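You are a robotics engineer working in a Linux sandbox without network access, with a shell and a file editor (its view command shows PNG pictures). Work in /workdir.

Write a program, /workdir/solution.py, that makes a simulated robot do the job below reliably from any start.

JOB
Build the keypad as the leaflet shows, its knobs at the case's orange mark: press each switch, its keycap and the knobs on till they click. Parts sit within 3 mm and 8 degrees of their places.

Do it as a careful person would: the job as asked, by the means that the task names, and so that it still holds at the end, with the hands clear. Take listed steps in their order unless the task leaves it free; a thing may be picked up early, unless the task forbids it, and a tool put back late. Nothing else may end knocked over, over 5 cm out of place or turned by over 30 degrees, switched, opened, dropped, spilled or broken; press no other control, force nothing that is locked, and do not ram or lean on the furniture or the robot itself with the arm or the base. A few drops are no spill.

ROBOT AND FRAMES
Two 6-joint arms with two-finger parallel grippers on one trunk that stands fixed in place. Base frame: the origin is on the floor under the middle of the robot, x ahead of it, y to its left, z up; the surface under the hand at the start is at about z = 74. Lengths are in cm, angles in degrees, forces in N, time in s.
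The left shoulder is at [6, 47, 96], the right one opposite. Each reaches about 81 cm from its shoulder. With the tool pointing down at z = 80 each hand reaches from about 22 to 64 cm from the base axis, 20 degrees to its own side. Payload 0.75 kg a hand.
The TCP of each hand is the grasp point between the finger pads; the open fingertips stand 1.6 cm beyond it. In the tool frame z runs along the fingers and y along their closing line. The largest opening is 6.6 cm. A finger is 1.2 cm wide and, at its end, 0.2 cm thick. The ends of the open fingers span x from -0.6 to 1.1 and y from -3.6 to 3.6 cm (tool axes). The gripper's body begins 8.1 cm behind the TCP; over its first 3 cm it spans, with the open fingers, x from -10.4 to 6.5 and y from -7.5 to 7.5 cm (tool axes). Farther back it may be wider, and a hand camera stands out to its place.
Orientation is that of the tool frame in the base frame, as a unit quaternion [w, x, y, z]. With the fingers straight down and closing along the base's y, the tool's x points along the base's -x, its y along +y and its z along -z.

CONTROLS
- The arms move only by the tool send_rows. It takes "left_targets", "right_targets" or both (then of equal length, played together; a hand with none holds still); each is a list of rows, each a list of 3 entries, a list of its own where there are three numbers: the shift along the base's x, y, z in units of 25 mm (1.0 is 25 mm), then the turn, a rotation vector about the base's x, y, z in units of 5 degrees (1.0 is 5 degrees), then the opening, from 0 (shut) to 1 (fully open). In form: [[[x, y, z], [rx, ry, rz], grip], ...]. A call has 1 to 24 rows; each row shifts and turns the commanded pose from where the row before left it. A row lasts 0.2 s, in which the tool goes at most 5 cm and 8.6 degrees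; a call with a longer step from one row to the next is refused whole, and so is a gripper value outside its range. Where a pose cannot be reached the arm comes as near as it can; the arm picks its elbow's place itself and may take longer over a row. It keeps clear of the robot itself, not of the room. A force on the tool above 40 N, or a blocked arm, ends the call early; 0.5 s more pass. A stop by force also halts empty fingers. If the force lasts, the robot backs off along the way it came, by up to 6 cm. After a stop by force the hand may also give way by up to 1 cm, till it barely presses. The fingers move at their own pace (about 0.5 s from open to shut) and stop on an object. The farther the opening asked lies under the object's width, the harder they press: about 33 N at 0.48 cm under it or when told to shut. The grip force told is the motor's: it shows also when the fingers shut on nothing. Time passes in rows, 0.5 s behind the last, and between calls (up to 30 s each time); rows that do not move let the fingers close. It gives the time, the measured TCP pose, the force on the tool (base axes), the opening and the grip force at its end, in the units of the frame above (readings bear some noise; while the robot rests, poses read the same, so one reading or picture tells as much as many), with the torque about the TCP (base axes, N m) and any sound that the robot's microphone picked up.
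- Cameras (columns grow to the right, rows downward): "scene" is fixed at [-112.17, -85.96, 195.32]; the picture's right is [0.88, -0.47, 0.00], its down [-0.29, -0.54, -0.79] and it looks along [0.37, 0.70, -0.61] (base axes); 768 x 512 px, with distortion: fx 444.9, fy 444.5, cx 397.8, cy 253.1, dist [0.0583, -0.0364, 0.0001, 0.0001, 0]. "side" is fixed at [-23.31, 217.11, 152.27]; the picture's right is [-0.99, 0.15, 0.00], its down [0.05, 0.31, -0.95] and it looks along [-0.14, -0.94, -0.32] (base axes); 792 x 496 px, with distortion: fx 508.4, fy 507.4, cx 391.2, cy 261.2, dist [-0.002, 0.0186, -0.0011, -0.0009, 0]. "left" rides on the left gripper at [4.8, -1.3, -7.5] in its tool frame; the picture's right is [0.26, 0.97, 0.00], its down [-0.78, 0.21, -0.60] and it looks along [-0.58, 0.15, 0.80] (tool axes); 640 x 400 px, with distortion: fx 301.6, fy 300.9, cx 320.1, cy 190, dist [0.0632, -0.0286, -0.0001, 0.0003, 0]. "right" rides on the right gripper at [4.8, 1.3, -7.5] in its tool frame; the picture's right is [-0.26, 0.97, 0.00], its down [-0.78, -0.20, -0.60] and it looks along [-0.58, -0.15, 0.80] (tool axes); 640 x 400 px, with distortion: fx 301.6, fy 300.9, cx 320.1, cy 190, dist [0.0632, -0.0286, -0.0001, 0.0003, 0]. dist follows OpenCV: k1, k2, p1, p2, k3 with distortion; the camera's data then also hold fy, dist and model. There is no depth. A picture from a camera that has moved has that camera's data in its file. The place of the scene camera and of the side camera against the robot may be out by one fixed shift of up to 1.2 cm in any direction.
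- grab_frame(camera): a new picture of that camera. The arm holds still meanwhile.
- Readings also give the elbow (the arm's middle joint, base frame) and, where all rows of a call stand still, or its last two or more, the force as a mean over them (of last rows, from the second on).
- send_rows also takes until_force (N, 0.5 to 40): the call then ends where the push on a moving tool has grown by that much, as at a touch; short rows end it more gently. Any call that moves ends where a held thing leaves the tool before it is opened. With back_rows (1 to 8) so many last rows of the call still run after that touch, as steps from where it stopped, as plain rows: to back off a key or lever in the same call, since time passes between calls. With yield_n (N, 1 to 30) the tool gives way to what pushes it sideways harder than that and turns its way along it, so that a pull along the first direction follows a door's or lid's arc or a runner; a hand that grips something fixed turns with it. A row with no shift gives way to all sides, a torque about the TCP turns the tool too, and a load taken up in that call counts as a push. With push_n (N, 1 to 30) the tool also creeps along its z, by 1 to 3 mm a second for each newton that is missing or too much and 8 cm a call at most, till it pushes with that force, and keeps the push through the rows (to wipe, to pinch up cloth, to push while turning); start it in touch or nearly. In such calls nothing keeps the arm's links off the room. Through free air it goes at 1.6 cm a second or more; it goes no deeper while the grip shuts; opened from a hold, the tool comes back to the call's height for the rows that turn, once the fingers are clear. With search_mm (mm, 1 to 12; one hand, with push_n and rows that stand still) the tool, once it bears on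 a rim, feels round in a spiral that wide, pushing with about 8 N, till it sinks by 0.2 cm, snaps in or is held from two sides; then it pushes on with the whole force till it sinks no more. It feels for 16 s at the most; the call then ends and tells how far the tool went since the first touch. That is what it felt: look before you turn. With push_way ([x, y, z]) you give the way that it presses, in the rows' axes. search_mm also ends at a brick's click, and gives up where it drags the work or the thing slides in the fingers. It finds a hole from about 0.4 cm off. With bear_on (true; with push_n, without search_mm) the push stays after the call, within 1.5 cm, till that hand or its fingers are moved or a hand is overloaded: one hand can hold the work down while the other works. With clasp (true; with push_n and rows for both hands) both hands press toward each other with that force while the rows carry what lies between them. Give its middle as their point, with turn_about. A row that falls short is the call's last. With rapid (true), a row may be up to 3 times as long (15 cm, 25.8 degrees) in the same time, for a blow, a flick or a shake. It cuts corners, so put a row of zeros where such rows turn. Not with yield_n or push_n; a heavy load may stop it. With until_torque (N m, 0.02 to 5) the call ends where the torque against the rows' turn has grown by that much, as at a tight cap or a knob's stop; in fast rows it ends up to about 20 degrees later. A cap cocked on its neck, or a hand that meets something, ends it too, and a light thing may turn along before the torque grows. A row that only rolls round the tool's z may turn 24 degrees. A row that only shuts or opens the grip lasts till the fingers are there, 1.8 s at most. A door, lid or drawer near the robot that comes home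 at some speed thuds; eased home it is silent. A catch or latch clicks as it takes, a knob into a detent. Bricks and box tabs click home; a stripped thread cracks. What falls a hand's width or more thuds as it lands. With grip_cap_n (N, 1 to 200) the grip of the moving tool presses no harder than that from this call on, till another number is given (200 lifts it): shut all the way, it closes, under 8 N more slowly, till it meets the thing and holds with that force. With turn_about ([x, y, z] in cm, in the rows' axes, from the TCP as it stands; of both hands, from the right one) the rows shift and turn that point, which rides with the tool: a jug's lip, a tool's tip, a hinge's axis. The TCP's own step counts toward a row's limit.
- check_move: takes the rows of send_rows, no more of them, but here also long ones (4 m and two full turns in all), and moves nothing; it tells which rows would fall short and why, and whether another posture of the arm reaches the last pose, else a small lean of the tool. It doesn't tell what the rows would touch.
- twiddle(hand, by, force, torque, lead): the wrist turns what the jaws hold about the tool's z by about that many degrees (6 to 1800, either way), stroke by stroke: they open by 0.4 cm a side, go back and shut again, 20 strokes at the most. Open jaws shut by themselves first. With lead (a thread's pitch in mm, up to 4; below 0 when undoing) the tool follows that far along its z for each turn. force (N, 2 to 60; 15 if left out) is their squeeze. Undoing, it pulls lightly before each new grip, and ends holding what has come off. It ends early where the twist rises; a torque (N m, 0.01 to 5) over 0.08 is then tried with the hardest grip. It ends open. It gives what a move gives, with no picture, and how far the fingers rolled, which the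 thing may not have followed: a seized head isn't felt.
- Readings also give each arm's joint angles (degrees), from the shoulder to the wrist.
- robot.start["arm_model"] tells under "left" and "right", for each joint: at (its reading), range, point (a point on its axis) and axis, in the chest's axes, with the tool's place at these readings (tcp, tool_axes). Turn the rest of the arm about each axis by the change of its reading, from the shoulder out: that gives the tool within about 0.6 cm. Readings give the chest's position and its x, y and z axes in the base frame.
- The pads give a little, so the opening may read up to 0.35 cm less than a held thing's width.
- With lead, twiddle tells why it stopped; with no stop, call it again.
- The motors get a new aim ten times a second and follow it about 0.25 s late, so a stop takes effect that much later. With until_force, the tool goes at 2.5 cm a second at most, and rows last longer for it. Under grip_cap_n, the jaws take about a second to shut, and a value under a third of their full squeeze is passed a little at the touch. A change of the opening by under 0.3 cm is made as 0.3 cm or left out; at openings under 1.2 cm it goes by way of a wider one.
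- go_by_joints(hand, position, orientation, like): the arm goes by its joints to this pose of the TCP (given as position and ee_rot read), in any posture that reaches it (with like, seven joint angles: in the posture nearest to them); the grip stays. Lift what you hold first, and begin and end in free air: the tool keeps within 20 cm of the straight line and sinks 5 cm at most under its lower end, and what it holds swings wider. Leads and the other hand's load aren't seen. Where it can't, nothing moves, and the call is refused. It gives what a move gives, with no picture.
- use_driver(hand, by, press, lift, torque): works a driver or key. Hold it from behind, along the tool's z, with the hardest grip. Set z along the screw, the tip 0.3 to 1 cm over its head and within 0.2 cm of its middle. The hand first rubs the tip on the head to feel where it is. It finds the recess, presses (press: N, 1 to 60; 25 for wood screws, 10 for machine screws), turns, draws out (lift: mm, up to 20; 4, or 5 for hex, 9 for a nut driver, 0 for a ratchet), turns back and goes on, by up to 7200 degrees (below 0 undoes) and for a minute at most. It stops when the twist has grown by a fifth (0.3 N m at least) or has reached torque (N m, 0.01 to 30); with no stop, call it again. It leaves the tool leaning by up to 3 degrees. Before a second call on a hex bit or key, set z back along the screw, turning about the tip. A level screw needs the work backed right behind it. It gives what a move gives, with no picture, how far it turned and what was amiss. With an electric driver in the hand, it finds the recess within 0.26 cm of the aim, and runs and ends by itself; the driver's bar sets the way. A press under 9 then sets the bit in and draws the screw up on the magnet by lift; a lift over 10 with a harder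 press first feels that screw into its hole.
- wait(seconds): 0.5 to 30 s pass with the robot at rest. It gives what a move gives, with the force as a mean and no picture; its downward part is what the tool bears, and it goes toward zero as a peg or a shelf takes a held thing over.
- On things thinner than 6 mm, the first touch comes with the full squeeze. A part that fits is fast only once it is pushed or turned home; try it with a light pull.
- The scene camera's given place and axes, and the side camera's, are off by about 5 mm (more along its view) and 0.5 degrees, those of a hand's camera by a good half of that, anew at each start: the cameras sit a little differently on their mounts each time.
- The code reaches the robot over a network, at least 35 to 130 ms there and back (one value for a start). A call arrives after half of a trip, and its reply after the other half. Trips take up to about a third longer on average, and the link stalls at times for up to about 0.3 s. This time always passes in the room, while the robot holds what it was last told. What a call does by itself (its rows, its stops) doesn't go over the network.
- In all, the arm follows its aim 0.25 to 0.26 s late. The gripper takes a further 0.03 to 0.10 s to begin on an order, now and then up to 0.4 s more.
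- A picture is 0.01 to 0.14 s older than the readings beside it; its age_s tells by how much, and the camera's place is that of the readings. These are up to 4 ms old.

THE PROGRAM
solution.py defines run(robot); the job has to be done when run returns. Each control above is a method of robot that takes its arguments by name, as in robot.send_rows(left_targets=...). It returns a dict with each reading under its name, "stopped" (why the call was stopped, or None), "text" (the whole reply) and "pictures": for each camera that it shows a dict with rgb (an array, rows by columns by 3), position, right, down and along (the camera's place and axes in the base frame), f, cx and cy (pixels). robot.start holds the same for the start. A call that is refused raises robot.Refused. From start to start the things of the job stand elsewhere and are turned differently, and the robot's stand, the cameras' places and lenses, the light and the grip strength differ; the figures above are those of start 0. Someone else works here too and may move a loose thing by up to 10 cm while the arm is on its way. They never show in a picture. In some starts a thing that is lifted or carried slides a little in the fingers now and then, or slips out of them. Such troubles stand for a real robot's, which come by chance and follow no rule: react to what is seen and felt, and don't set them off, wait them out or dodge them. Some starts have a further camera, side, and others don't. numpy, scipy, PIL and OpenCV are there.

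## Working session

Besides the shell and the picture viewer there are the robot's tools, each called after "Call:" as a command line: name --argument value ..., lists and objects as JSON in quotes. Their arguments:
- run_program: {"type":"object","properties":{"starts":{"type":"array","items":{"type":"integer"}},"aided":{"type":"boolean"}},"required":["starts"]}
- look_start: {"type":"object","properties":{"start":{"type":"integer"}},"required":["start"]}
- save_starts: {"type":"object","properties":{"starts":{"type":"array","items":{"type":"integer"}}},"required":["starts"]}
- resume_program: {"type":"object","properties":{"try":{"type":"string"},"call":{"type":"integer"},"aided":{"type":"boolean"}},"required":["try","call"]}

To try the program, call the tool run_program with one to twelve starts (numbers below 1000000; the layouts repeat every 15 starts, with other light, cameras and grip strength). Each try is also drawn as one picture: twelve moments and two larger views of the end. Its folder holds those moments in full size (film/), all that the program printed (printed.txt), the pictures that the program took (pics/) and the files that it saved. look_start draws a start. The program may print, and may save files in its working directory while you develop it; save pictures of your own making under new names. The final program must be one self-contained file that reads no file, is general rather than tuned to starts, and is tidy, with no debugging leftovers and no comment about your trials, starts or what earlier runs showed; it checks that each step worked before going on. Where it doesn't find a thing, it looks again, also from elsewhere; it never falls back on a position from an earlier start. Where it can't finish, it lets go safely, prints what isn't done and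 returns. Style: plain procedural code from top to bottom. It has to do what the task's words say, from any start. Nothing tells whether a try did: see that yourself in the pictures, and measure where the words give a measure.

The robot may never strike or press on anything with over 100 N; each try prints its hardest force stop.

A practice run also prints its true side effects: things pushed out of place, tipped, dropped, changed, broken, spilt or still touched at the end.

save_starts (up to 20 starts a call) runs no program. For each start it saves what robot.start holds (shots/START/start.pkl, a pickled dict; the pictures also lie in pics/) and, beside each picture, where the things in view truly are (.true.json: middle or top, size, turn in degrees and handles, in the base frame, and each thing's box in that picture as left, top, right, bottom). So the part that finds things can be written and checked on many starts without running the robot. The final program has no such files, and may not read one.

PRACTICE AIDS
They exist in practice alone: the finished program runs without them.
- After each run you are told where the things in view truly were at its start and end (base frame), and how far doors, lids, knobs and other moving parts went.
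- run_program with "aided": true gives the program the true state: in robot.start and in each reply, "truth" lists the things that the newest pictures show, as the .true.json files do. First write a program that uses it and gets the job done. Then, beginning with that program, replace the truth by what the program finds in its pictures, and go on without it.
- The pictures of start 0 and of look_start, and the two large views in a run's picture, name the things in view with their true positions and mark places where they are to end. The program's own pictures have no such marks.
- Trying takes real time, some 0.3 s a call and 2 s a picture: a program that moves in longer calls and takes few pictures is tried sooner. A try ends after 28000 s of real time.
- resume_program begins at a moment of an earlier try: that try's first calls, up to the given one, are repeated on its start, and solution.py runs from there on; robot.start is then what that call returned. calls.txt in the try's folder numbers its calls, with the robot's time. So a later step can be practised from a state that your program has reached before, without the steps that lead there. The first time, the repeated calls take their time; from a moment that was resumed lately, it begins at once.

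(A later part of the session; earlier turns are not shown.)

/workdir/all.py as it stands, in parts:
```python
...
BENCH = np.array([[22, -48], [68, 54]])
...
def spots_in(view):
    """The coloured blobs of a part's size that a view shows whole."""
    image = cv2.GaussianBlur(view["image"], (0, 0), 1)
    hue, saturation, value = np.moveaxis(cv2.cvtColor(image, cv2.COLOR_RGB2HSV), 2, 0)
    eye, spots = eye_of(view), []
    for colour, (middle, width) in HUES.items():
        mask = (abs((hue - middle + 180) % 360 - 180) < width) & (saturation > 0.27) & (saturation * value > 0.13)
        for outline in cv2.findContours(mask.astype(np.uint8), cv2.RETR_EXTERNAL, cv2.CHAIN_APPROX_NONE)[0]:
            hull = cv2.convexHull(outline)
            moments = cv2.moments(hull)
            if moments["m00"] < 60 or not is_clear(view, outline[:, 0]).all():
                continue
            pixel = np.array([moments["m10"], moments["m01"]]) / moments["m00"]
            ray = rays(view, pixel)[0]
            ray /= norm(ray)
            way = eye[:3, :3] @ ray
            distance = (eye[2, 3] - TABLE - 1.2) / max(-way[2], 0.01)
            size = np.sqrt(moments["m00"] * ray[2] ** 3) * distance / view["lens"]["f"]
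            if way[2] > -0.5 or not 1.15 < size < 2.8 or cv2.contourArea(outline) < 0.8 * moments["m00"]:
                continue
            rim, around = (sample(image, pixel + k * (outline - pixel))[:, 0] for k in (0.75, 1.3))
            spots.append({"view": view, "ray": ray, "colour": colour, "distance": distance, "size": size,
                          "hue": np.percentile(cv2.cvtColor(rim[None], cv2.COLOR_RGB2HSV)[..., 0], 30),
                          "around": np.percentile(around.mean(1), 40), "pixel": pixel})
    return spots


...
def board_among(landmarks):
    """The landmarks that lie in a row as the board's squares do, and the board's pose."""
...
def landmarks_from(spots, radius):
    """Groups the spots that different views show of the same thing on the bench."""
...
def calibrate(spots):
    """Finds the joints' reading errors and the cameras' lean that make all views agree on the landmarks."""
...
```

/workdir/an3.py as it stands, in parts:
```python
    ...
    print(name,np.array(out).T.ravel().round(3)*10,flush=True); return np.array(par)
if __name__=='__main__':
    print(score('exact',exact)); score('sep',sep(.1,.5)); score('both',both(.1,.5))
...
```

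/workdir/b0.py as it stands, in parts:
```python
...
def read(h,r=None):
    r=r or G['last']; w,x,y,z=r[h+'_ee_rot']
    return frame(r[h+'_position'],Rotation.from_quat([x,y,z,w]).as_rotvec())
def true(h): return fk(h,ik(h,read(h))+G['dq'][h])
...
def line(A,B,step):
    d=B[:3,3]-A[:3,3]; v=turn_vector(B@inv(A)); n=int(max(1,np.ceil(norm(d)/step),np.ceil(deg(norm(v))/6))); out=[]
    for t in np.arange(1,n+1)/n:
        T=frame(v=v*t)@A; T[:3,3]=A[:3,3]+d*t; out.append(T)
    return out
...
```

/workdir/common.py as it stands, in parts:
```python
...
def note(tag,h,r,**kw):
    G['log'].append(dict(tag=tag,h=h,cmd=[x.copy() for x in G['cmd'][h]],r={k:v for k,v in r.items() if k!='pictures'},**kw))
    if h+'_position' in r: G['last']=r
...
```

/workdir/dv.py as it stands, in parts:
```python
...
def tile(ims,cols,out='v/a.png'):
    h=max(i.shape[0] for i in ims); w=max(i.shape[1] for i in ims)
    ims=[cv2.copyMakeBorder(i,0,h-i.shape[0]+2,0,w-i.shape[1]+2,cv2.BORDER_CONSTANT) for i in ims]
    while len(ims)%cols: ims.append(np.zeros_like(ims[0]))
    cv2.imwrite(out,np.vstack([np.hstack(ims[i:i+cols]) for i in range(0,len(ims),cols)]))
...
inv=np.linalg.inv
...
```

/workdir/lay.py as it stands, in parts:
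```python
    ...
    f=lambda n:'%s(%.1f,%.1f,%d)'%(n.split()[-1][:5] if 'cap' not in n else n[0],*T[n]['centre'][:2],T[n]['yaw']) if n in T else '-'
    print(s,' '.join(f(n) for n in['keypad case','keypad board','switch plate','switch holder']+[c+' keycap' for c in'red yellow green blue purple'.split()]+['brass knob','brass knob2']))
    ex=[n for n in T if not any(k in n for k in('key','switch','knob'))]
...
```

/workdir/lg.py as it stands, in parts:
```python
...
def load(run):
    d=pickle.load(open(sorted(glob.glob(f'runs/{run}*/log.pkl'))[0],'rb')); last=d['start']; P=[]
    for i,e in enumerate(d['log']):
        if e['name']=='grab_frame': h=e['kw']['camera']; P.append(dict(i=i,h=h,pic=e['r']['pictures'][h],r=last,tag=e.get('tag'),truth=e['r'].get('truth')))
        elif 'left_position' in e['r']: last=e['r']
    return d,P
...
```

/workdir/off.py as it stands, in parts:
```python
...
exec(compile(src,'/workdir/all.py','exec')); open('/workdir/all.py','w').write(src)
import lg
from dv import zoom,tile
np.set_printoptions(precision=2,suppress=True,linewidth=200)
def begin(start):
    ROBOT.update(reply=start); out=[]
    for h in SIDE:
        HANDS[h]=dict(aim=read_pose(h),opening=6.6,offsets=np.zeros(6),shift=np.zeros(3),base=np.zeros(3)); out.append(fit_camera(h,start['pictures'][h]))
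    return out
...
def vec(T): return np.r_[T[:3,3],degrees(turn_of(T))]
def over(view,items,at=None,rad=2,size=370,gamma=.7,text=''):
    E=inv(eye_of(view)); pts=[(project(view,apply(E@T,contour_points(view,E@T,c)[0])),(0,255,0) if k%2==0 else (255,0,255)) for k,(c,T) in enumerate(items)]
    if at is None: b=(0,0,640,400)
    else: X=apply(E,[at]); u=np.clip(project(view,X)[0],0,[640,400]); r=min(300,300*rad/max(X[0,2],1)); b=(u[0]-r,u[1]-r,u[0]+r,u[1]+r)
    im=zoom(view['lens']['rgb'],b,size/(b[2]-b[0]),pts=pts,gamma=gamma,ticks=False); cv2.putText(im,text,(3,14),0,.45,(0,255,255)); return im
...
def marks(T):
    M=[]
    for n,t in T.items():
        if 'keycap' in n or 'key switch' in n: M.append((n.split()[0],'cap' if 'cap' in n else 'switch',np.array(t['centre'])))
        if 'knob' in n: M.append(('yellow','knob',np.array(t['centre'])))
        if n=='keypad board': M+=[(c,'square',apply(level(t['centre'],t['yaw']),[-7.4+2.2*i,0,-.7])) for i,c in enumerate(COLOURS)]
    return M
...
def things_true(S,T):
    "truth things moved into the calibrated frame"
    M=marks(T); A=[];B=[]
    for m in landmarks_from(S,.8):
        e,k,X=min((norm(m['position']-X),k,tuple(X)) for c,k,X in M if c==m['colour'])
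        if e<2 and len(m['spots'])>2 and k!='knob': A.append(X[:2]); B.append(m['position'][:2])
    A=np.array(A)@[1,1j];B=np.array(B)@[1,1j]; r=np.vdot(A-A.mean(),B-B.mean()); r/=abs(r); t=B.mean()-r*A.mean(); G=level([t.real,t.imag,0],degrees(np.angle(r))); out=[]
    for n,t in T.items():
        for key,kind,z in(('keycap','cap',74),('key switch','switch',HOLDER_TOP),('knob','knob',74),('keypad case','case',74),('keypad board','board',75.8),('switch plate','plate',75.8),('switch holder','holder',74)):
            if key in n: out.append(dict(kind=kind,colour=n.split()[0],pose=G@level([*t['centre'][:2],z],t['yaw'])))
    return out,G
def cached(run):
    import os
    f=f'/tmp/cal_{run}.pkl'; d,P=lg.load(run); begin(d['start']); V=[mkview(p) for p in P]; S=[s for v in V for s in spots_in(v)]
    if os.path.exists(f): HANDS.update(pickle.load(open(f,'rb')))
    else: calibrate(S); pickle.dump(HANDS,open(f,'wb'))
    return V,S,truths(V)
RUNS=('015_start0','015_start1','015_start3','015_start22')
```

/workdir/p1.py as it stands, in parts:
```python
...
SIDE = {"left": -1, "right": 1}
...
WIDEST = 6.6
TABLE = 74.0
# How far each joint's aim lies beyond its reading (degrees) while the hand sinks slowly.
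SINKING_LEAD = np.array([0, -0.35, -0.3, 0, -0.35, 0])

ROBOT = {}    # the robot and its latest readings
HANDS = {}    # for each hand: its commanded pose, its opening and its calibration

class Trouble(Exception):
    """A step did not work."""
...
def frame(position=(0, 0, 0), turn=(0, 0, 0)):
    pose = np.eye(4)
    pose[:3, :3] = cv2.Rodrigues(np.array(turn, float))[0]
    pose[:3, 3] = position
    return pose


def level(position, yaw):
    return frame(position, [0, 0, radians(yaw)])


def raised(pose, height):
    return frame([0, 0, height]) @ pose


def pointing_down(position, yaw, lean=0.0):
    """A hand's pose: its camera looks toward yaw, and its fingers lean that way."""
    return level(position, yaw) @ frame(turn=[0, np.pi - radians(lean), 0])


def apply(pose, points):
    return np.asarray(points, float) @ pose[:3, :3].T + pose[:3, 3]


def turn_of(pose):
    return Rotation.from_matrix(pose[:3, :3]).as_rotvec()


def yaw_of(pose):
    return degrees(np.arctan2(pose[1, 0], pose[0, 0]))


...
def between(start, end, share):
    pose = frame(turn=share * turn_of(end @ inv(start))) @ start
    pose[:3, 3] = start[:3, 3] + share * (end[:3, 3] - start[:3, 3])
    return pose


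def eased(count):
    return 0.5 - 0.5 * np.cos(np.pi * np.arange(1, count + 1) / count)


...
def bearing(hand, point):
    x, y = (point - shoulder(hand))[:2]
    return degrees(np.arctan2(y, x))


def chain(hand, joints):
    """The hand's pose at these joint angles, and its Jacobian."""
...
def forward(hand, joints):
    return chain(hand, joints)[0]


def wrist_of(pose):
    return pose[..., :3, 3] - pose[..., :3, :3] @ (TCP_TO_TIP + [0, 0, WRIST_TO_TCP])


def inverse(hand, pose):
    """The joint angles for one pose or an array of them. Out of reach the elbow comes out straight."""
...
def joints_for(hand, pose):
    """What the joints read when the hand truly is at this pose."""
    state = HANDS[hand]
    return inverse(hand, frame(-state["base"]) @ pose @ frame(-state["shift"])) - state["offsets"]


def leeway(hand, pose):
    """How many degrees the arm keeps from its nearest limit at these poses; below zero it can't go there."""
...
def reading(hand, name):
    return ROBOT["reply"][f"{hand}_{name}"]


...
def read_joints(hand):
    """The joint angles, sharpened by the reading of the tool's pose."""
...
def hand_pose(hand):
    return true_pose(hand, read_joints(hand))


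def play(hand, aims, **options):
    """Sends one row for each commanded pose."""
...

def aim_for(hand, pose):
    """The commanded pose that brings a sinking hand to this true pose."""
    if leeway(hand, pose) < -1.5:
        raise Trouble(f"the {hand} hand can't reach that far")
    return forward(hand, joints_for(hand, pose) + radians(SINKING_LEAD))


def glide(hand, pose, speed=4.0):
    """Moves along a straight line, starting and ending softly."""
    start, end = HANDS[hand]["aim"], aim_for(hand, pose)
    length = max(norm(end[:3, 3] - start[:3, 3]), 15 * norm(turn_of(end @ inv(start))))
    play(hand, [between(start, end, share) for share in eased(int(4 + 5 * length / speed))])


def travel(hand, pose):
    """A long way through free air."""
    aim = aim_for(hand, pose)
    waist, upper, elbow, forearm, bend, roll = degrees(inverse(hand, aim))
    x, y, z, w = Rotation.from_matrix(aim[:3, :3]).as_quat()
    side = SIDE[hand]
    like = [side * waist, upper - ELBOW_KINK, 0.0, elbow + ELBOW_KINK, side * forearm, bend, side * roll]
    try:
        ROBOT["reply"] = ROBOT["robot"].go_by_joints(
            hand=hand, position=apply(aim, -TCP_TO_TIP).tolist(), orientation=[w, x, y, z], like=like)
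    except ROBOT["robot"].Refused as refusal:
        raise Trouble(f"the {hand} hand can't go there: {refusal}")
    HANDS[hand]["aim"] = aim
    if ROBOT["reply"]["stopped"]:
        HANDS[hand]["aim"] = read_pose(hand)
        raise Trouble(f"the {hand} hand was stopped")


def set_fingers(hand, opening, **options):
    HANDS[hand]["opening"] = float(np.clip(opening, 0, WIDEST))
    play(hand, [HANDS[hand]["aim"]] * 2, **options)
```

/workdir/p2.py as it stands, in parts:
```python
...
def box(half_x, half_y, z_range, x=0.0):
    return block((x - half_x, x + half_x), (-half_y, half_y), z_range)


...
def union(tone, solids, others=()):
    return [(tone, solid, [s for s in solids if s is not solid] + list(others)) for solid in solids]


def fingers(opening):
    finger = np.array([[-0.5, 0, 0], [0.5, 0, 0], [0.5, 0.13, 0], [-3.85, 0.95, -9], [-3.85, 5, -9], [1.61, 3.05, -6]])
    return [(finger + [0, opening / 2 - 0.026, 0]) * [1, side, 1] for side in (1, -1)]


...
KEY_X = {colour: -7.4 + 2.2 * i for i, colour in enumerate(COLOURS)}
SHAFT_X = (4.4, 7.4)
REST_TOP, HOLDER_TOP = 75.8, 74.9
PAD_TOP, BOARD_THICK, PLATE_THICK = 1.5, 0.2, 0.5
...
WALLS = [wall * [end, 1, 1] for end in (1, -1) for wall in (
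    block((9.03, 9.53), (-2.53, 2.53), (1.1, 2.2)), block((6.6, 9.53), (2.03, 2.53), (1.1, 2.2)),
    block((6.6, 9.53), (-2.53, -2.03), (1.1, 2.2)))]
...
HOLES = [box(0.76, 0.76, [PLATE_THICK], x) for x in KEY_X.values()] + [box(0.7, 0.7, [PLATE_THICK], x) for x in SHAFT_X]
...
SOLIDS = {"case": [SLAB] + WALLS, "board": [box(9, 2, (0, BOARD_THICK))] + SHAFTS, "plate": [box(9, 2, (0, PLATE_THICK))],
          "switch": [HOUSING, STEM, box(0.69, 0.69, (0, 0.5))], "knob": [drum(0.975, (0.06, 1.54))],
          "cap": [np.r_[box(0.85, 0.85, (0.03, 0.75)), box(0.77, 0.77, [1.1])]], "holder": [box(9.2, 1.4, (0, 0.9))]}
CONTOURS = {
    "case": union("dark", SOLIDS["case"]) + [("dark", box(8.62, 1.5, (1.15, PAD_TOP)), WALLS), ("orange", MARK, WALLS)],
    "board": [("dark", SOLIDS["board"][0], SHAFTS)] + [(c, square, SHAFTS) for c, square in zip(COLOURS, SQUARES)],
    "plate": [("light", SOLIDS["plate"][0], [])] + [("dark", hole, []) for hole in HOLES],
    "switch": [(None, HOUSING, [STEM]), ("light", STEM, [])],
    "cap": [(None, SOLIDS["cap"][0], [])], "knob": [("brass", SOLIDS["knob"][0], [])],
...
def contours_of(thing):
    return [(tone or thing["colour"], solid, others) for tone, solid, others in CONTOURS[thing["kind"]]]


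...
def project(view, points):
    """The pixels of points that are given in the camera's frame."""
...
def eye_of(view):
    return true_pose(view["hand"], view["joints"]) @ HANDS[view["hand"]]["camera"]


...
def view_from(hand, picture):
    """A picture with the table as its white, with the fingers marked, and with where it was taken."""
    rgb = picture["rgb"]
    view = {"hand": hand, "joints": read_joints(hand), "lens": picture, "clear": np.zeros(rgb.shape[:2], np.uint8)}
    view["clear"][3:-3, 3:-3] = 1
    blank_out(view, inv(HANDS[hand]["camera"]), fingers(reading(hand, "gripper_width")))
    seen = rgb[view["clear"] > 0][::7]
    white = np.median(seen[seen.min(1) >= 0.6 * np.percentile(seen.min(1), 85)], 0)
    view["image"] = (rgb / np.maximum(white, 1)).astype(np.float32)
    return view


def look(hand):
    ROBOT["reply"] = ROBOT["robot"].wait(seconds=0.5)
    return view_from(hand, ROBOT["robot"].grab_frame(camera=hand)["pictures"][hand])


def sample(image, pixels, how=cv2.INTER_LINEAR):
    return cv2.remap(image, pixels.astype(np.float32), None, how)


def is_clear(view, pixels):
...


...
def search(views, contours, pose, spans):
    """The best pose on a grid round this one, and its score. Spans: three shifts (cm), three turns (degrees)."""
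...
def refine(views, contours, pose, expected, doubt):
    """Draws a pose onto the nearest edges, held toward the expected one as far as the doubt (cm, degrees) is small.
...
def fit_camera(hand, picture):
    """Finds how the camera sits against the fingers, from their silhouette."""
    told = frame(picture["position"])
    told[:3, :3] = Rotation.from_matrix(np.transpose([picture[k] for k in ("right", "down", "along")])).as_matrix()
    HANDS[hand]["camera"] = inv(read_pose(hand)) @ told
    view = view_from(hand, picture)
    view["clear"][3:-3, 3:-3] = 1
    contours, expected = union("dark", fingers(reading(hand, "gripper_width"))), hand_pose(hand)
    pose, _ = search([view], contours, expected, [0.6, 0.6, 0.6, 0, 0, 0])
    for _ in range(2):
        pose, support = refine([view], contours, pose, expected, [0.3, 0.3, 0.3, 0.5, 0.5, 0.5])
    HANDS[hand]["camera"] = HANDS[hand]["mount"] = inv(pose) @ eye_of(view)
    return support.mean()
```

```bash
cd /workdir && python - <<'EOF'
s=open('p1.py').read()
a=s.index('def aim_for')
s=s[:a]+'''def aim_for(hand, pose):
    """The commanded pose that brings a sinking hand to this true pose."""
    if leeway(hand, pose) < -2:
        raise Trouble(f"the {hand} hand can't reach that far")
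    return forward(hand, joints_for(hand, pose) + radians(SINKING_LEAD))


def glide(hand, pose, speed=4.0):
    """Moves along a straight line."""
    start, end = HANDS[hand]["aim"], aim_for(hand, pose)
    length = max(norm(end[:3, 3] - start[:3, 3]), 15 * norm(turn_of(end @ inv(start))))
    play(hand, [between(start, end, share) for share in eased(int(3 + 5 * length / speed))])


def joint_path(hand, joints, count):
    start = inverse(hand, HANDS[hand]["aim"])
    return [forward(hand, start + share * (joints - start)) for share in eased(count)]


def travel(hand, pose):
    """A long way through free air; neither the hand nor its load dips below the way's lower end."""
    state, end = HANDS[hand], inverse(hand, aim_for(hand, pose))
    outline = np.concatenate([np.zeros((1, 3))] + state["load"])
    for count in itertools.count(4, 2):
        aims = [state["aim"]] + joint_path(hand, end, count)
        lows = [apply(aim, outline)[:, 2].min() for aim in aims]
        aims = [raised(aim, max(0, min(lows[0], lows[-1]) - low)) for aim, low in zip(aims, lows)]
        if all(norm((b - a)[:3, 3]) < 3.5 and norm(turn_of(b @ inv(a))) < radians(8.4) for a, b in zip(aims, aims[1:])):
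            return play(hand, aims[1:])


def rise(hand, height=TRAVEL_HEIGHT):
    """Goes straight up. The shoulder's friction is taken up first, or the hand would swing instead."""
    joints = read_joints(hand)
    way = height - hand_pose(hand)[2, 3] - 2
    if way > 0:
        aims = joint_path(hand, joints + radians(RISING_LEAD), 3)
        play(hand, aims + [raised(aims[-1], way * share ** 1.5) for share in eased(int(4 + way))])


def steer(hand, miss, lead, gentle):
    """One step of a slow descent: shifts the hand by what it misses, and gives the shoulder's present lead.
    The stiff elbow jumps when it is asked for little, so a gentle step leaves it where it is."""
    start, joints = HANDS[hand]["aim"], read_joints(hand)
    wanted = degrees(inverse(hand, frame(miss) @ forward(hand, joints)) - joints)
    aimed = joints + radians([wanted[0] + np.clip(3 * wanted[0], -0.13, 0.13), max(wanted[1], 0) + lead,
                              wanted[2] + SINKING_LEAD[2], 0, 0, 0])
    if gentle and abs(wanted[2]) < 0.45:
        aimed[1] += radians(0.5 * wanted[2])
        aimed[2] = inverse(hand, start)[2] - radians(0.6 * wanted[2])
    shift = wrist_of(forward(hand, aimed)) - wrist_of(start)
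    shares = np.sin(np.pi / 2 * np.minimum(np.outer(np.arange(1, 7) / 6, [2, 2, 1]), 1))
    play(hand, [frame(shift * share) @ start for share in shares])
    upper = read_joints(hand)[1]
    if upper - joints[1] < radians(0.1):
        return lead
    return np.clip((lead + degrees(inverse(hand, HANDS[hand]["aim"])[1] - upper)) / 2, -1.2, 0.2)


def descend(hand, point, goal, gaps=(2.0, 1.2, 0.65, 0.35, 0.15, 0.0)):
    """Brings a point that rides with the hand down to a goal, in shrinking steps."""
    lead = SINKING_LEAD[1]
    for gap in gaps:
        miss = goal + [0, 0, gap] - apply(hand_pose(hand), point)
        lead = steer(hand, miss, lead, gap < 0.2)
    note("descend", hand, miss=goal - apply(hand_pose(hand), point), lead=lead)
    return lead


def push(hand, joints, force, count=5):
    """Bears down with about this force (N) on what the hand touches at these joint angles."""
    torques = -force * chain(hand, joints)[1][2] / 100
    play(hand, joint_path(hand, joints + radians(SINKING_LEAD) + torques / STIFFNESS, count))


def set_fingers(hand, opening, **options):
    HANDS[hand]["opening"] = float(np.clip(opening, 0, WIDEST))
    play(hand, [HANDS[hand]["aim"]] * 2, **options)


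'''
s=s.replace('''    return 0.5 - 0.5 * np.cos(np.pi * np.arange(1, count + 1) / count)''','''    """The shares of a way that starts and ends softly."""
    speeds = np.minimum(np.minimum(np.arange(count), np.arange(count)[::-1]) + 0.7, 3)
    return np.cumsum(speeds) / speeds.sum()''')
s=s.replace('''SINKING_LEAD = np.array([0, -0.35, -0.3, 0, -0.35, 0])
''','''SINKING_LEAD = np.array([0, -0.35, -0.3, 0, -0.35, 0])
RISING_LEAD = np.array([0, -2.3, -0.3, 0, 0.1, 0])
STIFFNESS = np.array([120, 135, 370, 60, 60, 60])    # N m per radian
''').replace("TABLE = 74.0","TABLE, TRAVEL_HEIGHT = 74.0, 86.0").replace("while the hand sinks slowly.","while the hand sinks or rises slowly.")
s=s.replace("HANDS = {} ","THINGS = {}   # for each thing: its kind, its colour, its pose and whether it is built in\nHANDS = {} ")
open('p1.py','w').write(s)
s=open('p2.py').read()
s=s.replace('fingers(reading(hand, "gripper_width")))\n    seen','fingers(reading(hand, "gripper_width")))\n    seen')
open('p2.py','w').write(s)
s=open('off.py').read()
s=s.replace("base=np.zeros(3));","base=np.zeros(3),load=[]);").replace("import lg\n","import lg\ndef note(*a,**k): pass\n")
open('off.py','w').write(s)
EOF
cat > p4.py <<'EOF'
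# ---------------------------------------------------------------- finding things

SMALL = ("switch", "cap", "knob")
# Where the right hand looks over the bench from: x, y, z, yaw and lean. The left hand mirrors it.
OVERVIEWS = ((42, -26, 97, -90, -25), (48, -26, 97, -45, -25), (37, -20, 95, 15, -12), (42, -18, 92, 90, -10),
             (42, -10, 97, 135, -25), (48, -10, 97, 180, -25), (48, -36, 95, 175, -25))
# Closer views for the calibration: yaw against the arm, lean and distance.
CLOSE_VIEWS = ((140, -5, 9), (100, -15, 11), (50, 0, 8), (0, 15, 8), (-10, -20, 11), (-60, -5, 8), (-140, -20, 9))


def fit_thing(views, thing, reach=1.0):
    """Corrects a thing's pose if the views show it within reach (cm) of where it is expected."""
    contours, kind = keypad_contours() if thing["kind"] == "case" else contours_of(thing), thing["kind"]
    turn = {"knob": 0.01, "cap": 15, "switch": 15}.get(kind, 3)
    pose, _ = max((search(views, contours, thing["pose"] @ level([0, 0, 0], yaw), [reach, reach, 0, 0, 0, turn])
                   for yaw in ((0, 30, -30) if turn == 15 else (0,))), key=lambda found: found[1])
    pose, _ = search(views, contours, pose, [0.2, 0.2, 0, 0, 0, turn / 3])
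    loose = [0.01] * 3 if kind in SMALL else [0.15, 0.3, 0.3]
    pose, support = refine(views, contours, pose, level(pose[:3, 3], yaw_of(pose)), [1, 1, *loose, turn])
    found = len(support) > (35 if kind in SMALL else 70) and support.mean() > 0.72
    note("fit", thing["name"], found, n=len(support), sup=support.mean() if len(support) else 0, moved=(pose - thing["pose"])[:3, 3], yaw=yaw_of(inv(thing["pose"]) @ pose), show=(views[-1], contours, pose))
    if found:
        thing["pose"] = pose
    return found


def keypad_contours():
    """The contours of the case with what is built in so far."""
    built = [thing for thing in THINGS.values() if thing["built"]]
    if not built:
        return CONTOURS["case"]
    solids = {thing["name"]: [apply(thing["seat"], solid) for solid in SOLIDS[thing["kind"]]] for thing in built}
    parts = [solid for thing in built if thing["kind"] in SMALL for solid in solids[thing["name"]]]
    above = parts + solids["board"][1:]
    contours = union("dark", SOLIDS["case"], above + solids["board"][:1] + solids.get("plate", []))
    if "plate" not in solids:
        return contours + [(tone, solid + [0, 0, PAD_TOP], above + WALLS) for tone, solid, _ in CONTOURS["board"]]
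    top = PAD_TOP + BOARD_THICK + PLATE_THICK
    return (contours + [("light", solids["plate"][0], above + WALLS), ("light", box(9, 2, [top]), above + [box(7, 3, [top])])]
            + [("dark", hole + [0, 0, PAD_TOP + BOARD_THICK], above) for hole in HOLES])


def mosaic(views, height):
    """The bench from straight above, as it looks at this height, and the place of each pixel."""
    places = np.stack(np.meshgrid(*[np.arange(*ends, 0.25) for ends in BENCH.T], [height], indexing="ij"), -1)[:, :, 0]
    total, weights = np.full(places.shape, 1e-12), 1e-12
    for view in views:
        eye = eye_of(view)
        seen = apply(inv(eye), places)
        pixels, distance = project(view, seen.reshape(-1, 3)).reshape(*seen.shape[:2], 2), norm(seen, axis=2)
        weight = sample(view["clear"], pixels, cv2.INTER_NEAREST) * (seen[..., 2] > 0.6 * distance)
        weight = (weight * (eye[2, 3] - height) ** 6 / distance ** 8)[..., None]
        total, weights = total + weight * sample(view["image"], pixels), weights + weight
    return total / weights, places


def gap_to(solid, points):
    """How far points lie outside a solid's footprint."""
    low, high = solid.min(0)[:2], solid.max(0)[:2]
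    return norm(np.maximum(np.maximum(low - points[..., :2], points[..., :2] - high), 0), axis=-1)


def room_at(points, but=None):
    """How far points are from the nearest thing on the bench."""
    return np.min([gap_to(SOLIDS[thing["kind"]][0], apply(inv(thing["pose"]), points))
                   for thing in THINGS.values() if thing is not but and thing["pose"] is not None and not thing["built"]]
                  + [np.full(points.shape[:-1], 99.0)], 0)


def find_large(views, thing):
    """Finds the case, the board or the plate by its outline in the mosaic."""
    kind = thing["kind"]
    height = TABLE if kind == "case" else REST_TOP
    image, places = mosaic(views, height + SOLIDS[kind][0][:, 2].max())
    image = np.minimum(image[..., 2], 1.4) if kind == "plate" else -np.clip(image.mean(2), 0.5, 0.85)
    free, candidates = room_at(places, thing) > 1.5, []
    patch = np.stack(np.meshgrid(*[np.arange(-11, 11.1, 0.25)] * 2, [0], indexing="ij"), -1)[:, :, 0]
    for yaw in range(0, 180, 3):
        points = apply(level([0, 0, 0], -yaw), patch)
        gap = gap_to(SOLIDS[kind][0], points)
        inside = (gap == 0) & (gap_to(box(8.1, 0.75, [0]), points) > 0 if kind == "plate" else True)
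        outside = (gap < 1) & ~inside
        score = free * cv2.filter2D(image, -1, inside / inside.sum() - outside / outside.sum())
        candidates.append((score.max(), level(places.reshape(-1, 3)[score.argmax()], yaw)))
    pose = max(candidates, key=lambda candidate: candidate[0])[1]
    views = sorted(views, key=lambda view: -sight_of(view, apply(pose, [[x, 0, 1] for x in range(-9, 10, 2)])))[:4]
    # The mark, the squares and the holes tell one end from the other.
    telling = CONTOURS[kind][-1:] if kind == "case" else CONTOURS[kind][1:]
    ends = [search(views, CONTOURS[kind], pose @ level([0, 0, 0], yaw), [1, 1, 0, 0, 0, 3])[0] for yaw in (0, 180)]
    scores = [search(views, telling, end, [0.1, 0.1, 0, 0, 0, 0])[1] for end in ends]
    note("ends", kind, scores=scores, top=max(c[0] for c in candidates))
    trial = dict(thing, pose=ends[np.argmax(scores)])
    if max(scores) > min(scores) + 0.1 and fit_thing(views, trial):
        thing["pose"] = trial["pose"]


def sight_of(view, points):
    """How well a view shows these points."""
    seen = apply(inv(eye_of(view)), points)
    distances = norm(seen, axis=1)
    return (is_clear(view, project(view, seen)) * (seen[:, 2] > 0.6 * distances) / distances).mean()


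def find_small(landmarks, thing):
    """Finds a switch, a cap or a knob among the landmarks that no other thing accounts for."""
    for mark in landmarks:
        if (mark["kind"], mark["colour"]) == (thing["kind"], thing["colour"]) and room_at(mark["position"], thing) > 0.3:
            trial = dict(thing, pose=level([*mark["position"][:2], HOLDER_TOP if thing["kind"] == "switch" else TABLE], 0))
            views = [spot["view"] for spot in sorted(mark["spots"], key=lambda spot: spot["distance"])[:3]]
            if fit_thing(views, trial, 0.4):
                thing["pose"] = trial["pose"]
                return


def find_missing(views):
    landmarks = landmarks_from([spot for view in views for spot in spots_in(view)], 0.8)
    for thing in sorted(THINGS.values(), key=lambda thing: ("switch", "cap", "knob", "board", "plate", "case").index(thing["kind"])):
        if thing["pose"] is not None:
            continue
        if thing["kind"] in SMALL:
            find_small(landmarks, thing)
        elif thing["kind"] == "board":
            thing["pose"] = board_among(landmarks)[1]
        else:
            find_large(views, thing)


def viewpoint(hand, point, yaw, lean, distance):
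    """A pose from which the hand's camera sees a point between the open fingers."""
    return pointing_down(point, bearing(hand, point) + yaw, lean) @ frame(distance * np.array([0.3, 0.1 * SIDE[hand], -0.95]))


def park(hand):
    home = pointing_down([32, -44 * SIDE[hand], 92], 0)
    if norm((hand_pose(hand) - home)[:3, 3]) > 6:
        rise(hand)
        travel(hand, home)


def take_turn(hand):
    """Clears the bench of the other hand, and brings this one up to travel."""
    park("left" if hand == "right" else "right")
    rise(hand)


def overview(hand):
    take_turn(hand)
    for x, y, z, yaw, lean in OVERVIEWS:
        travel(hand, pointing_down([x, y * SIDE[hand], z], yaw * SIDE[hand], lean))
        yield look(hand)


def survey():
    """Looks over the bench with both hands, calibrates them, and gives the views."""
    views = []
    for hand in ("left", "right"):
        own = list(overview(hand))
        landmarks = landmarks_from([spot for view in own for spot in spots_in(view)], 3.0)
        points = [mark["position"] for mark in landmarks]
        for yaw, lean, distance in CLOSE_VIEWS:
            for index, point in enumerate(points):
                pose = viewpoint(hand, np.r_[point[:2], REST_TOP + 1], yaw * SIDE[hand], lean, distance)
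                if leeway(hand, pose) > 3:
                    points.append(points.pop(index))
                    travel(hand, pose)
                    own.append(look(hand))
                    break
        views += own
    calibrate([spot for view in views for spot in spots_in(view)])
    return views


EOF
cat > p5.py <<'EOF'
# ---------------------------------------------------------------- planning grips
# A grip is the pose of the hand in the frame of the thing; the fingers close along the thing's y.

WIDTHS = {"case": 6.2, "board": 4.0, "plate": 4.0, "switch": 1.5, "cap": 1.75, "knob": 1.98}
GRIP_HEIGHTS = {"case": 0.3, "board": 0.0, "plate": 0.0, "switch": 0.7, "cap": 0.25, "knob": 0.5}
BOARD_TOP = PAD_TOP + BOARD_THICK
SEAT_HEIGHTS = {"case": 0.0, "board": PAD_TOP, "plate": BOARD_TOP, "switch": BOARD_TOP, "cap": BOARD_TOP + 1.2, "knob": BOARD_TOP + 0.7}


def list_things():
    """The things of the job, in the leaflet's order."""
    entries = [(kind, kind, None, 0.0) for kind in ("case", "board", "plate")]
    entries += [(f"{colour} {kind}", kind, colour, x) for kind in ("switch", "cap") for colour, x in KEY_X.items()]
    entries += [(f"{which} knob", "knob", "yellow", x) for which, x in zip(("inner", "outer"), SHAFT_X)]
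    THINGS.clear()
    for name, kind, colour, x in entries:
        THINGS[name] = {"name": name, "kind": kind, "colour": colour, "seat": frame([x, 0, SEAT_HEIGHTS[kind]]),
                        "pose": None, "built": False}


def strain(margin):
    return np.where(margin > 0, 6 * np.exp(-np.maximum(margin, 0) / 2.5), np.inf)


def pick_options(hand, thing):
    """All grips, each with the best of the poses that the thing may be taken to have, and with its cost."""
    kind = thing["kind"]
    ways = list(itertools.product((0, 180), range(-33, 46, 3)))
    grips = np.array([pointing_down([0, 0, GRIP_HEIGHTS[kind] + 0.5 * abs(np.sin(radians(lean)))], yaw, -lean) for yaw, lean in ways])
    askew = {"switch": (0, 8, -8), "cap": (0, 12, -12, 24, -24), "knob": range(0, 90, 15)}.get(kind, (0,))
    turns = list(itertools.product(range(0, 360, 90) if kind in SMALL else (0,), askew))
    poses = np.array([thing["pose"] @ level([0, 0, 0], quarter + extra) for quarter, extra in turns])
    sides = np.array([[x, y * (WIDTHS[kind] / 2 + 0.8), 0] for x in (-0.7, 0.7) for y in (-1, 1)])
    room = np.array([room_at(apply(pose, sides), thing).min() for pose in poses])
    costs = 30 * np.maximum(0.8 - room, 0) + [0 if kind == "knob" else abs(extra) / 2 for _, extra in turns]
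    costs = costs[:, None] + strain(np.minimum(*[leeway(hand, raised(poses[:, None] @ grips, up)) for up in (0, 10)]))
    return grips, poses[costs.argmin(0)], costs.min(0) + [(lean / 16) ** 2 for _, lean in ways]


def carry_costs(hand, thing, options, targets, pressed):
    """For each target pose and each grip: the cost of bringing the thing there."""
    grips, _, costs = options
    table = np.full((len(targets), len(grips)), np.inf)
    hands = targets[:, None] @ grips[np.isfinite(costs)]
    margins = [leeway(hand, raised(hands, up)) for up in (-5 if pressed else -1, 9)]
    table[:, np.isfinite(costs)] = strain(np.minimum(*margins))
    return table + costs


def plan_carry(thing, targets, pressed=False, extra=0.0):
    """The cheapest way to bring a thing to one of these poses: cost, hand, grip, the thing's pose and the target."""
    plans = []
    for hand in SIDE:
        grips, poses, _ = options = pick_options(hand, thing)
        costs = carry_costs(hand, thing, options, targets, pressed) + np.reshape(extra, (-1, 1))
        target, grip = np.unravel_index(costs.argmin(), costs.shape)
        plans.append((costs.min(), hand, grips[grip], poses[grip], targets[target]))
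    return min(plans, key=lambda plan: plan[0])


def plan_case():
    """Chooses a free place for the case where the hands can build well."""
    case = THINGS["case"]
    places = np.array([level([x, y, TABLE], yaw) for x in np.arange(27, 41, 1.5) for y in range(-8, 14, 2) for yaw in range(0, 360, 10)])
    rim = np.array([[x, y, 0, 1] for x in range(-10, 11, 2) for y in (-3, 0, 3)])
    rim = np.einsum("nij,kj->nki", places, rim)[..., :3]
    room = np.minimum(room_at(rim, case), rim[..., 0] - 19.5).min(1)
    places, extra = places[room > 1.5], 4 * np.maximum(4 - room[room > 1.5], 0) ** 2
    for thing in list(THINGS.values())[1:]:
        if thing["pose"] is not None:
            costs = [carry_costs(hand, thing, pick_options(hand, thing), places @ thing["seat"], thing["kind"] in SMALL).min(1)
                     for hand in SIDE]
            extra += np.minimum(np.min(costs, 0), 20) * (1 if thing["kind"] in SMALL else 3)
    return plan_carry(case, places, extra=extra / 2)


EOF
cat > t11.py <<'EOF'
import off
from off import *
import json
def lean_of(g): return degrees(np.arcsin(g[2,0]))
def setup(i):
    list_things(); TT={}
    for f in glob.glob(f'shots/{i}/pics/*.true.json'):
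        for t in json.load(open(f))['things']: TT[t['name']+(str(t['centre']) if 'knob' in t['name'] else '')]=t
    kn=['inner knob','outer knob']; H=TT['switch holder']
    for k,c in enumerate(('yellow','blue','purple','red','green')): THINGS[c+' switch']['pose']=level([*H['centre'][:2],74.9],H['yaw'])@frame([3.6*(k-2),0,0])
    for n,t in TT.items():
        m={'keypad case':'case','keypad board':'board','switch plate':'plate'}.get(n) or (n.replace('keycap','cap') if 'keycap' in n else kn.pop() if 'brass knob' in n else None)
        if m: THINGS[m]['pose']=level([*t['centre'][:2],t['foot_top_z'][0]],t['yaw'])
if __name__=='__main__':
  begin(pickle.load(open('shots/0/start.pkl','rb')))
  for i in range(15):
    setup(i); t=time.time(); c,h,g,p,T=plan_case(); THINGS['case']['pose']=T; o=f'{i} {c:.0f} {h[0]}{lean_of(g):.0f} {T[:2,3]} {yaw_of(T):.0f} {time.time()-t:.0f}s |'
    for th in list(THINGS.values())[1:]:
        if th['pose'] is None: o+=' -'; continue
        c,h,g,p,_=plan_carry(th,(T@th['seat'])[None],th['kind'] in SMALL); a=yaw_of(inv(th['pose'])@p); o+=f' {h[0]}{lean_of(g):.0f}'+(f'({c:.0f})' if c>5 else '')+('*' if th['kind']=='switch' and 45<abs(a)<135 else '')
    print(o)
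EOF
python t11.py
cat > t12.py <<'EOF'
import off
from off import *
off.note=lambda *a,**k: a[0]=='ends' and print(a,k)
for run in RUNS:
    V,S,T=cached(run); TH,G=things_true(S,T); list_things(); t=time.time(); find_missing(V); o=''
    for th in THINGS.values():
        if th['pose'] is None: o+=' MISSING '+th['name']; continue
        e=min((vec(inv(x['pose'])@th['pose']) for x in TH if x['kind']==th['kind']),key=lambda e:norm(e[:3])); o+=' %.2f/%.0f'%(norm(e[:3]),(e[5]+45)%90-45 if th['kind'] in SMALL else e[5])
    print(run,round(time.time()-t,1),o)
EOF
python t12.py
```

```text
0 14 r36 [33. -2.] -40 2s | l-0 l-0 r12* r33(6)* r9* r27* r18* r3 r6 r15 r-0 r-0 r-0 r-0
1 18 r39 [34.5 -6. ] -40 2s | l9 l30(5) r-0* r12* r-0* r6* r3* r18 r-0 r9 - r-0 r-0 r-0
('ends', 'plate') {'scores': [np.float64(0.3330085955918101), np.float64(0.5650443084597109)], 'top': np.float64(0.44036234549757935)}
('ends', 'case') {'scores': [np.float64(0.0), np.float64(0.17545560886521339)], 'top': np.float64(0.19656607723407285)}
015_start0 1.7  MISSING case 0.05/0 0.08/0 0.02/0 0.14/1 0.09/-1 0.02/1 0.02/1 0.06/0 0.05/-0 0.07/-0 0.06/0 0.04/0 0.04/-4 0.07/-5
('ends', 'plate') {'scores': [np.float64(0.3887466518523803), np.float64(0.5781743260603819)], 'top': np.float64(0.4231317836086948)}
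('ends', 'case') {'scores': [np.float64(0.0021748439474617042), np.float64(0.370161907681589)], 'top': np.float64(0.18619320368791)}
015_start1 1.8  MISSING case 0.06/0 0.03/0 0.10/0 0.09/0 0.05/0 0.04/0 0.11/1 0.10/1 0.05/-0 0.03/1 0.04/-0 0.04/1 0.00/-28 MISSING outer knob
('ends', 'plate') {'scores': [np.float64(0.35664078049161113), np.float64(0.6075350368509018)], 'top': np.float64(0.40404128822181024)}
('ends', 'case') {'scores': [np.float64(0.00027963911734666535), np.float64(0.6277716224856779)], 'top': np.float64(0.19931118719550983)}
015_start3 1.8  MISSING case 0.09/0 0.04/1 0.04/-0 0.06/-0 0.05/-0 0.07/-0 0.06/0 0.09/0 0.03/0 0.06/-0 0.09/-0 0.06/0 0.08/9 0.03/19
('ends', 'plate') {'scores': [np.float64(0.29273672882548896), np.float64(0.5664676922286783)], 'top': np.float64(0.44383078029039563)}
('ends', 'case') {'scores': [np.float64(0.2589282064951288), np.float64(0.0)], 'top': np.float64(0.2049024674724121)}
015_start22 1.9  MISSING case 0.14/-1 0.09/0 0.12/0 0.06/-1 0.10/-0 0.07/-1 0.07/-0 0.03/1 0.08/-0 0.08/-0 0.06/-0 0.05/1 0.08/-12 0.08/-17Traceback (most recent call last):
  File "/workdir/t11.py", line 17, in <module>
    setup(i); t=time.time(); c,h,g,p,T=plan_case(); THINGS['case']['pose']=T; o=f'{i} {c:.0f} {h[0]}{lean_of(g):.0f} {T[:2,3]} {yaw_of(T):.0f} {time.time()-t:.0f}s |'
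    ~~~~~^^^
  File "/workdir/t11.py", line 9, in setup
    kn=['inner knob','outer knob']; H=TT['switch holder']
                                      ~~^^^^^^^^^^^^^^^^^
KeyError: 'switch holder'
```

```bash
cd /workdir && sed -i 's/yaw, -lean) for yaw, lean in ways/yaw, lean) for yaw, lean in ways/' p5.py && cat lay.py | head -30; cat > t13.py <<'EOF'
import off
from off import *
ims=[]
def nt(*a,**k):
    if a[0]=='fit' and a[1]=='case': v,c,p=k.pop('show'); print(a,k); ims.append(over(v,[(c,p)],size=750))
off.note=nt
for run in RUNS[:2]:
    V,S,T=cached(run); list_things(); find_missing(V)
tile(ims,2)
EOF
python t13.py
```

```text
import pickle,json,glob,numpy as np
def layout(s):
    T={}
    for f in glob.glob(f'shots/{s}/pics/*.true.json'):
        j=json.load(open(f))
        th=j if isinstance(j,list) else j.get('things',j)
        for t in th:
            T[(t['name'],tuple(t['centre']))]=t
    out={}
    for (n,c),t in sorted(T.items()):
        out[n+'2' if n in out else n]=t
    return out
if __name__=='__main__':
  for s in range(15):
    T=layout(s)
    f=lambda n:'%s(%.1f,%.1f,%d)'%(n.split()[-1][:5] if 'cap' not in n else n[0],*T[n]['centre'][:2],T[n]['yaw']) if n in T else '-'
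    print(s,' '.join(f(n) for n in['keypad case','keypad board','switch plate','switch holder']+[c+' keycap' for c in'red yellow green blue purple'.split()]+['brass knob','brass knob2']))
    ex=[n for n in T if not any(k in n for k in('key','switch','knob'))]
    if ex: print('   ',[(n,T[n]['centre'],T[n]['size'],T[n]['yaw']) for n in ex])
('fit', 'case', np.False_) {'n': 725, 'sup': np.float64(0.3682758620689655), 'moved': array([-0.29, -0.38, -0.02]), 'yaw': np.float64(0.6286085974342766)}
('fit', 'case', np.False_) {'n': 935, 'sup': np.float64(0.4449197860962567), 'moved': array([-0.07, -0.02, -0.11]), 'yaw': np.float64(0.3784321867206739)}
```

View /workdir/v/a.png

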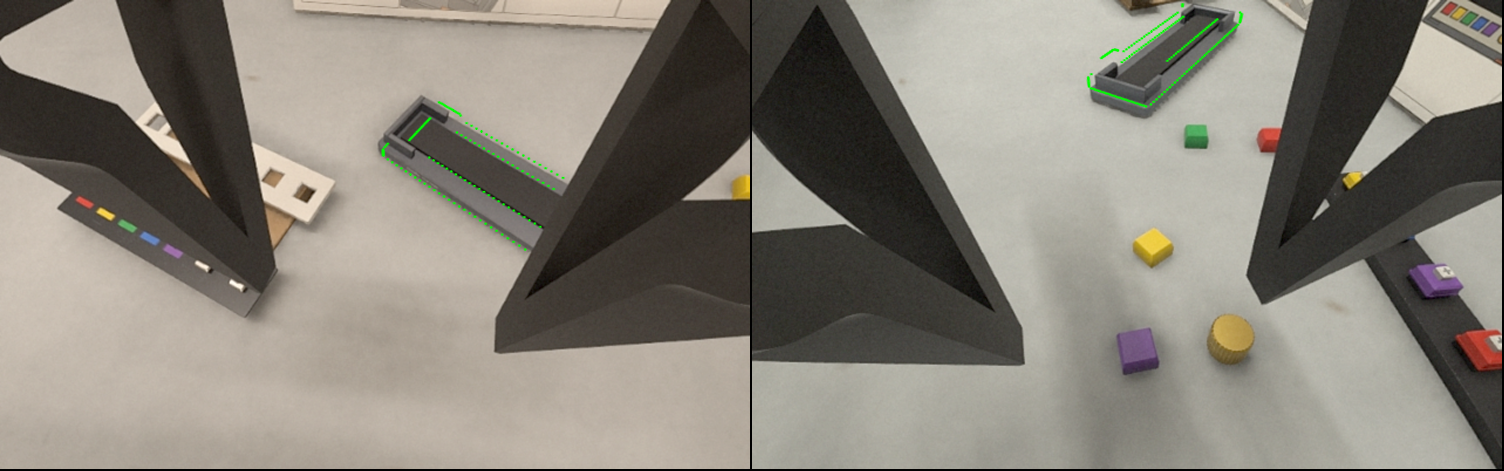

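```bash
cd /workdir && sed -i 's/level(places.reshape(-1, 3)\[score.argmax()\], yaw)/level([*places.reshape(-1, 3)[score.argmax(), :2], height], yaw)/' p4.py && python - <<'EOF'
s=open('t11.py').read()
s=s.replace("H=TT['switch holder']","""H=TT.get('switch holder')
    for k,c in enumerate(('yellow','blue','purple','red','green')):
        t=TT.get(c+' key switch')
        if t: H=dict(centre=apply(level(t['centre'],t['yaw']),[-3.6*(k-2),0,0]),yaw=t['yaw'])
    H=H or dict(centre=[60,-20],yaw=-90)""")
open('t11.py','w').write(s)
EOF
python t12.py | cut -c1-130; python t11.py
```

```text
('ends', 'plate') {'scores': [np.float64(0.39076136483788665), np.float64(0.9924906465664608)], 'top': np.float64(0.44036234549757
('ends', 'case') {'scores': [np.float64(0.000356108498137575), np.float64(0.7030270678389721)], 'top': np.float64(0.19656607723407
015_start0 1.9  0.09/0 0.05/0 0.07/0 0.02/0 0.14/1 0.09/-1 0.02/1 0.02/1 0.06/0 0.05/-0 0.07/-0 0.06/0 0.04/0 0.04/-4 0.07/-5
('ends', 'plate') {'scores': [np.float64(0.48947129005797546), np.float64(0.9913751117125936)], 'top': np.float64(0.42313178360869
('ends', 'case') {'scores': [np.float64(0.0), np.float64(0.8494681168623912)], 'top': np.float64(0.18619320368791)}
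015_start1 2.0  0.05/0 0.06/0 0.04/0 0.10/0 0.09/0 0.05/0 0.04/0 0.11/1 0.10/1 0.05/-0 0.03/1 0.04/-0 0.04/1 0.00/-28 MISSING oute
('ends', 'plate') {'scores': [np.float64(0.49139965023029764), np.float64(0.9919397935431412)], 'top': np.float64(0.40404128822181
('ends', 'case') {'scores': [np.float64(0.0), np.float64(0.8971611782315074)], 'top': np.float64(0.19931118719550983)}
015_start3 1.9  0.15/-0 0.09/0 0.04/1 0.04/-0 0.06/-0 0.05/-0 0.07/-0 0.06/0 0.09/0 0.03/0 0.06/-0 0.09/-0 0.06/0 0.08/9 0.03/19
('ends', 'plate') {'scores': [np.float64(0.4449627604109088), np.float64(0.9834760831766984)], 'top': np.float64(0.443830780290395
('ends', 'case') {'scores': [np.float64(0.8406261068258388), np.float64(0.0)], 'top': np.float64(0.2049024674724121)}
015_start22 1.9  0.02/1 0.14/-1 0.08/0 0.12/0 0.06/-1 0.10/-0 0.07/-1 0.07/-0 0.03/1 0.08/-0 0.08/-0 0.06/-0 0.05/1 0.08/-12 0.08/
0 14 r33 [33. -2.] -40 2s | l-0 l-0 r12* r33(6)* r9* r27* r18* r3 r6 r15 r-0 r-0 r-0 r-0
1 18 r-39 [36. -4.] -30 2s | l9 l30(5) r-0* r12* r-0* r6* r3* r18 r-0 r9 - r-0 r-0 r-0
2 7 l-3 [33.  0.] 130 2s | l-0 l-0 r15* r27* r12* r21* r18* r-0 r-0 r-27 r-0 r-0 r3 r6
3 13 l-3 [30. -2.] 100 1s | l-0 l-0 r12* r30* r6* r21* r15* r3 r-0 r-45(11) r-0 r3 r3 r9
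4 8 l24 [34.5 -2. ] -40 2s | l3 l3 r3* r24 r-0* r18 r9 r-0 r3 r3 r-0 r-0 r-0 r-0
5 7 l18 [31.5 -2. ] -80 2s | l-0 l-0 r6* r27* r3* r18* r12* r6 r-0 - r-0 r-0 r-0 r3
6 18 l-0 [30. -4.] -80 1s | l-0 l15 r24* r-39(8)* r21* r30(5)* r27* r6 r6 r3 r3 r-0 - r18
7 26 l-0 [33.  8.] -140 0s | l-0 l-0 r-42(15) l27* r33(7)* l33(5)* l-45(12)* l21 l21 l-0 r15 r-12 r-6 r3
8 16 l9 [40.5  6. ] 90 1s | l-0 l-0 r15* r30* r15* r24* r27* r6 r9 r12 r-21 r24 l33(5) l24
9 16 r-36 [33.  4.] -150 1s | l-0 l-0 r24 r18* r12* r-15* r-12* r21 r15 r12 r6 r-6 r-0 r6
10 7 l-9 [31.5  0. ] 120 2s | l-0 l-0 r12* r27* r9* r21* r15* r-12 r-0 r-0 r-0 r-0 r3 r18
11 6 l3 [31.5  4. ] 80 1s | l-0 l-0 r9* r18* r6* r18* r12* r-0 r-0 l18 r-6 r15 r12 l3
12 13 r12 [34.5 -2. ] -40 2s | l3 l21 r12* r33(5)* r9* r24* r18* r-0 r3 r-21 r-0 r6 r-0 r-0
13 11 l-0 [31.5  0. ] -90 1s | l-0 l-0 r15* r24* r-15* r21* r18* r12 r6 l-42(11) - r3 r-0 r3
14 4 l9 [31.5 -2. ] -80 2s | l-0 l-0 r6* r12* r-6* r9* r6* r6 r-0 r-21 r3 r-0 r-0 r-0
```

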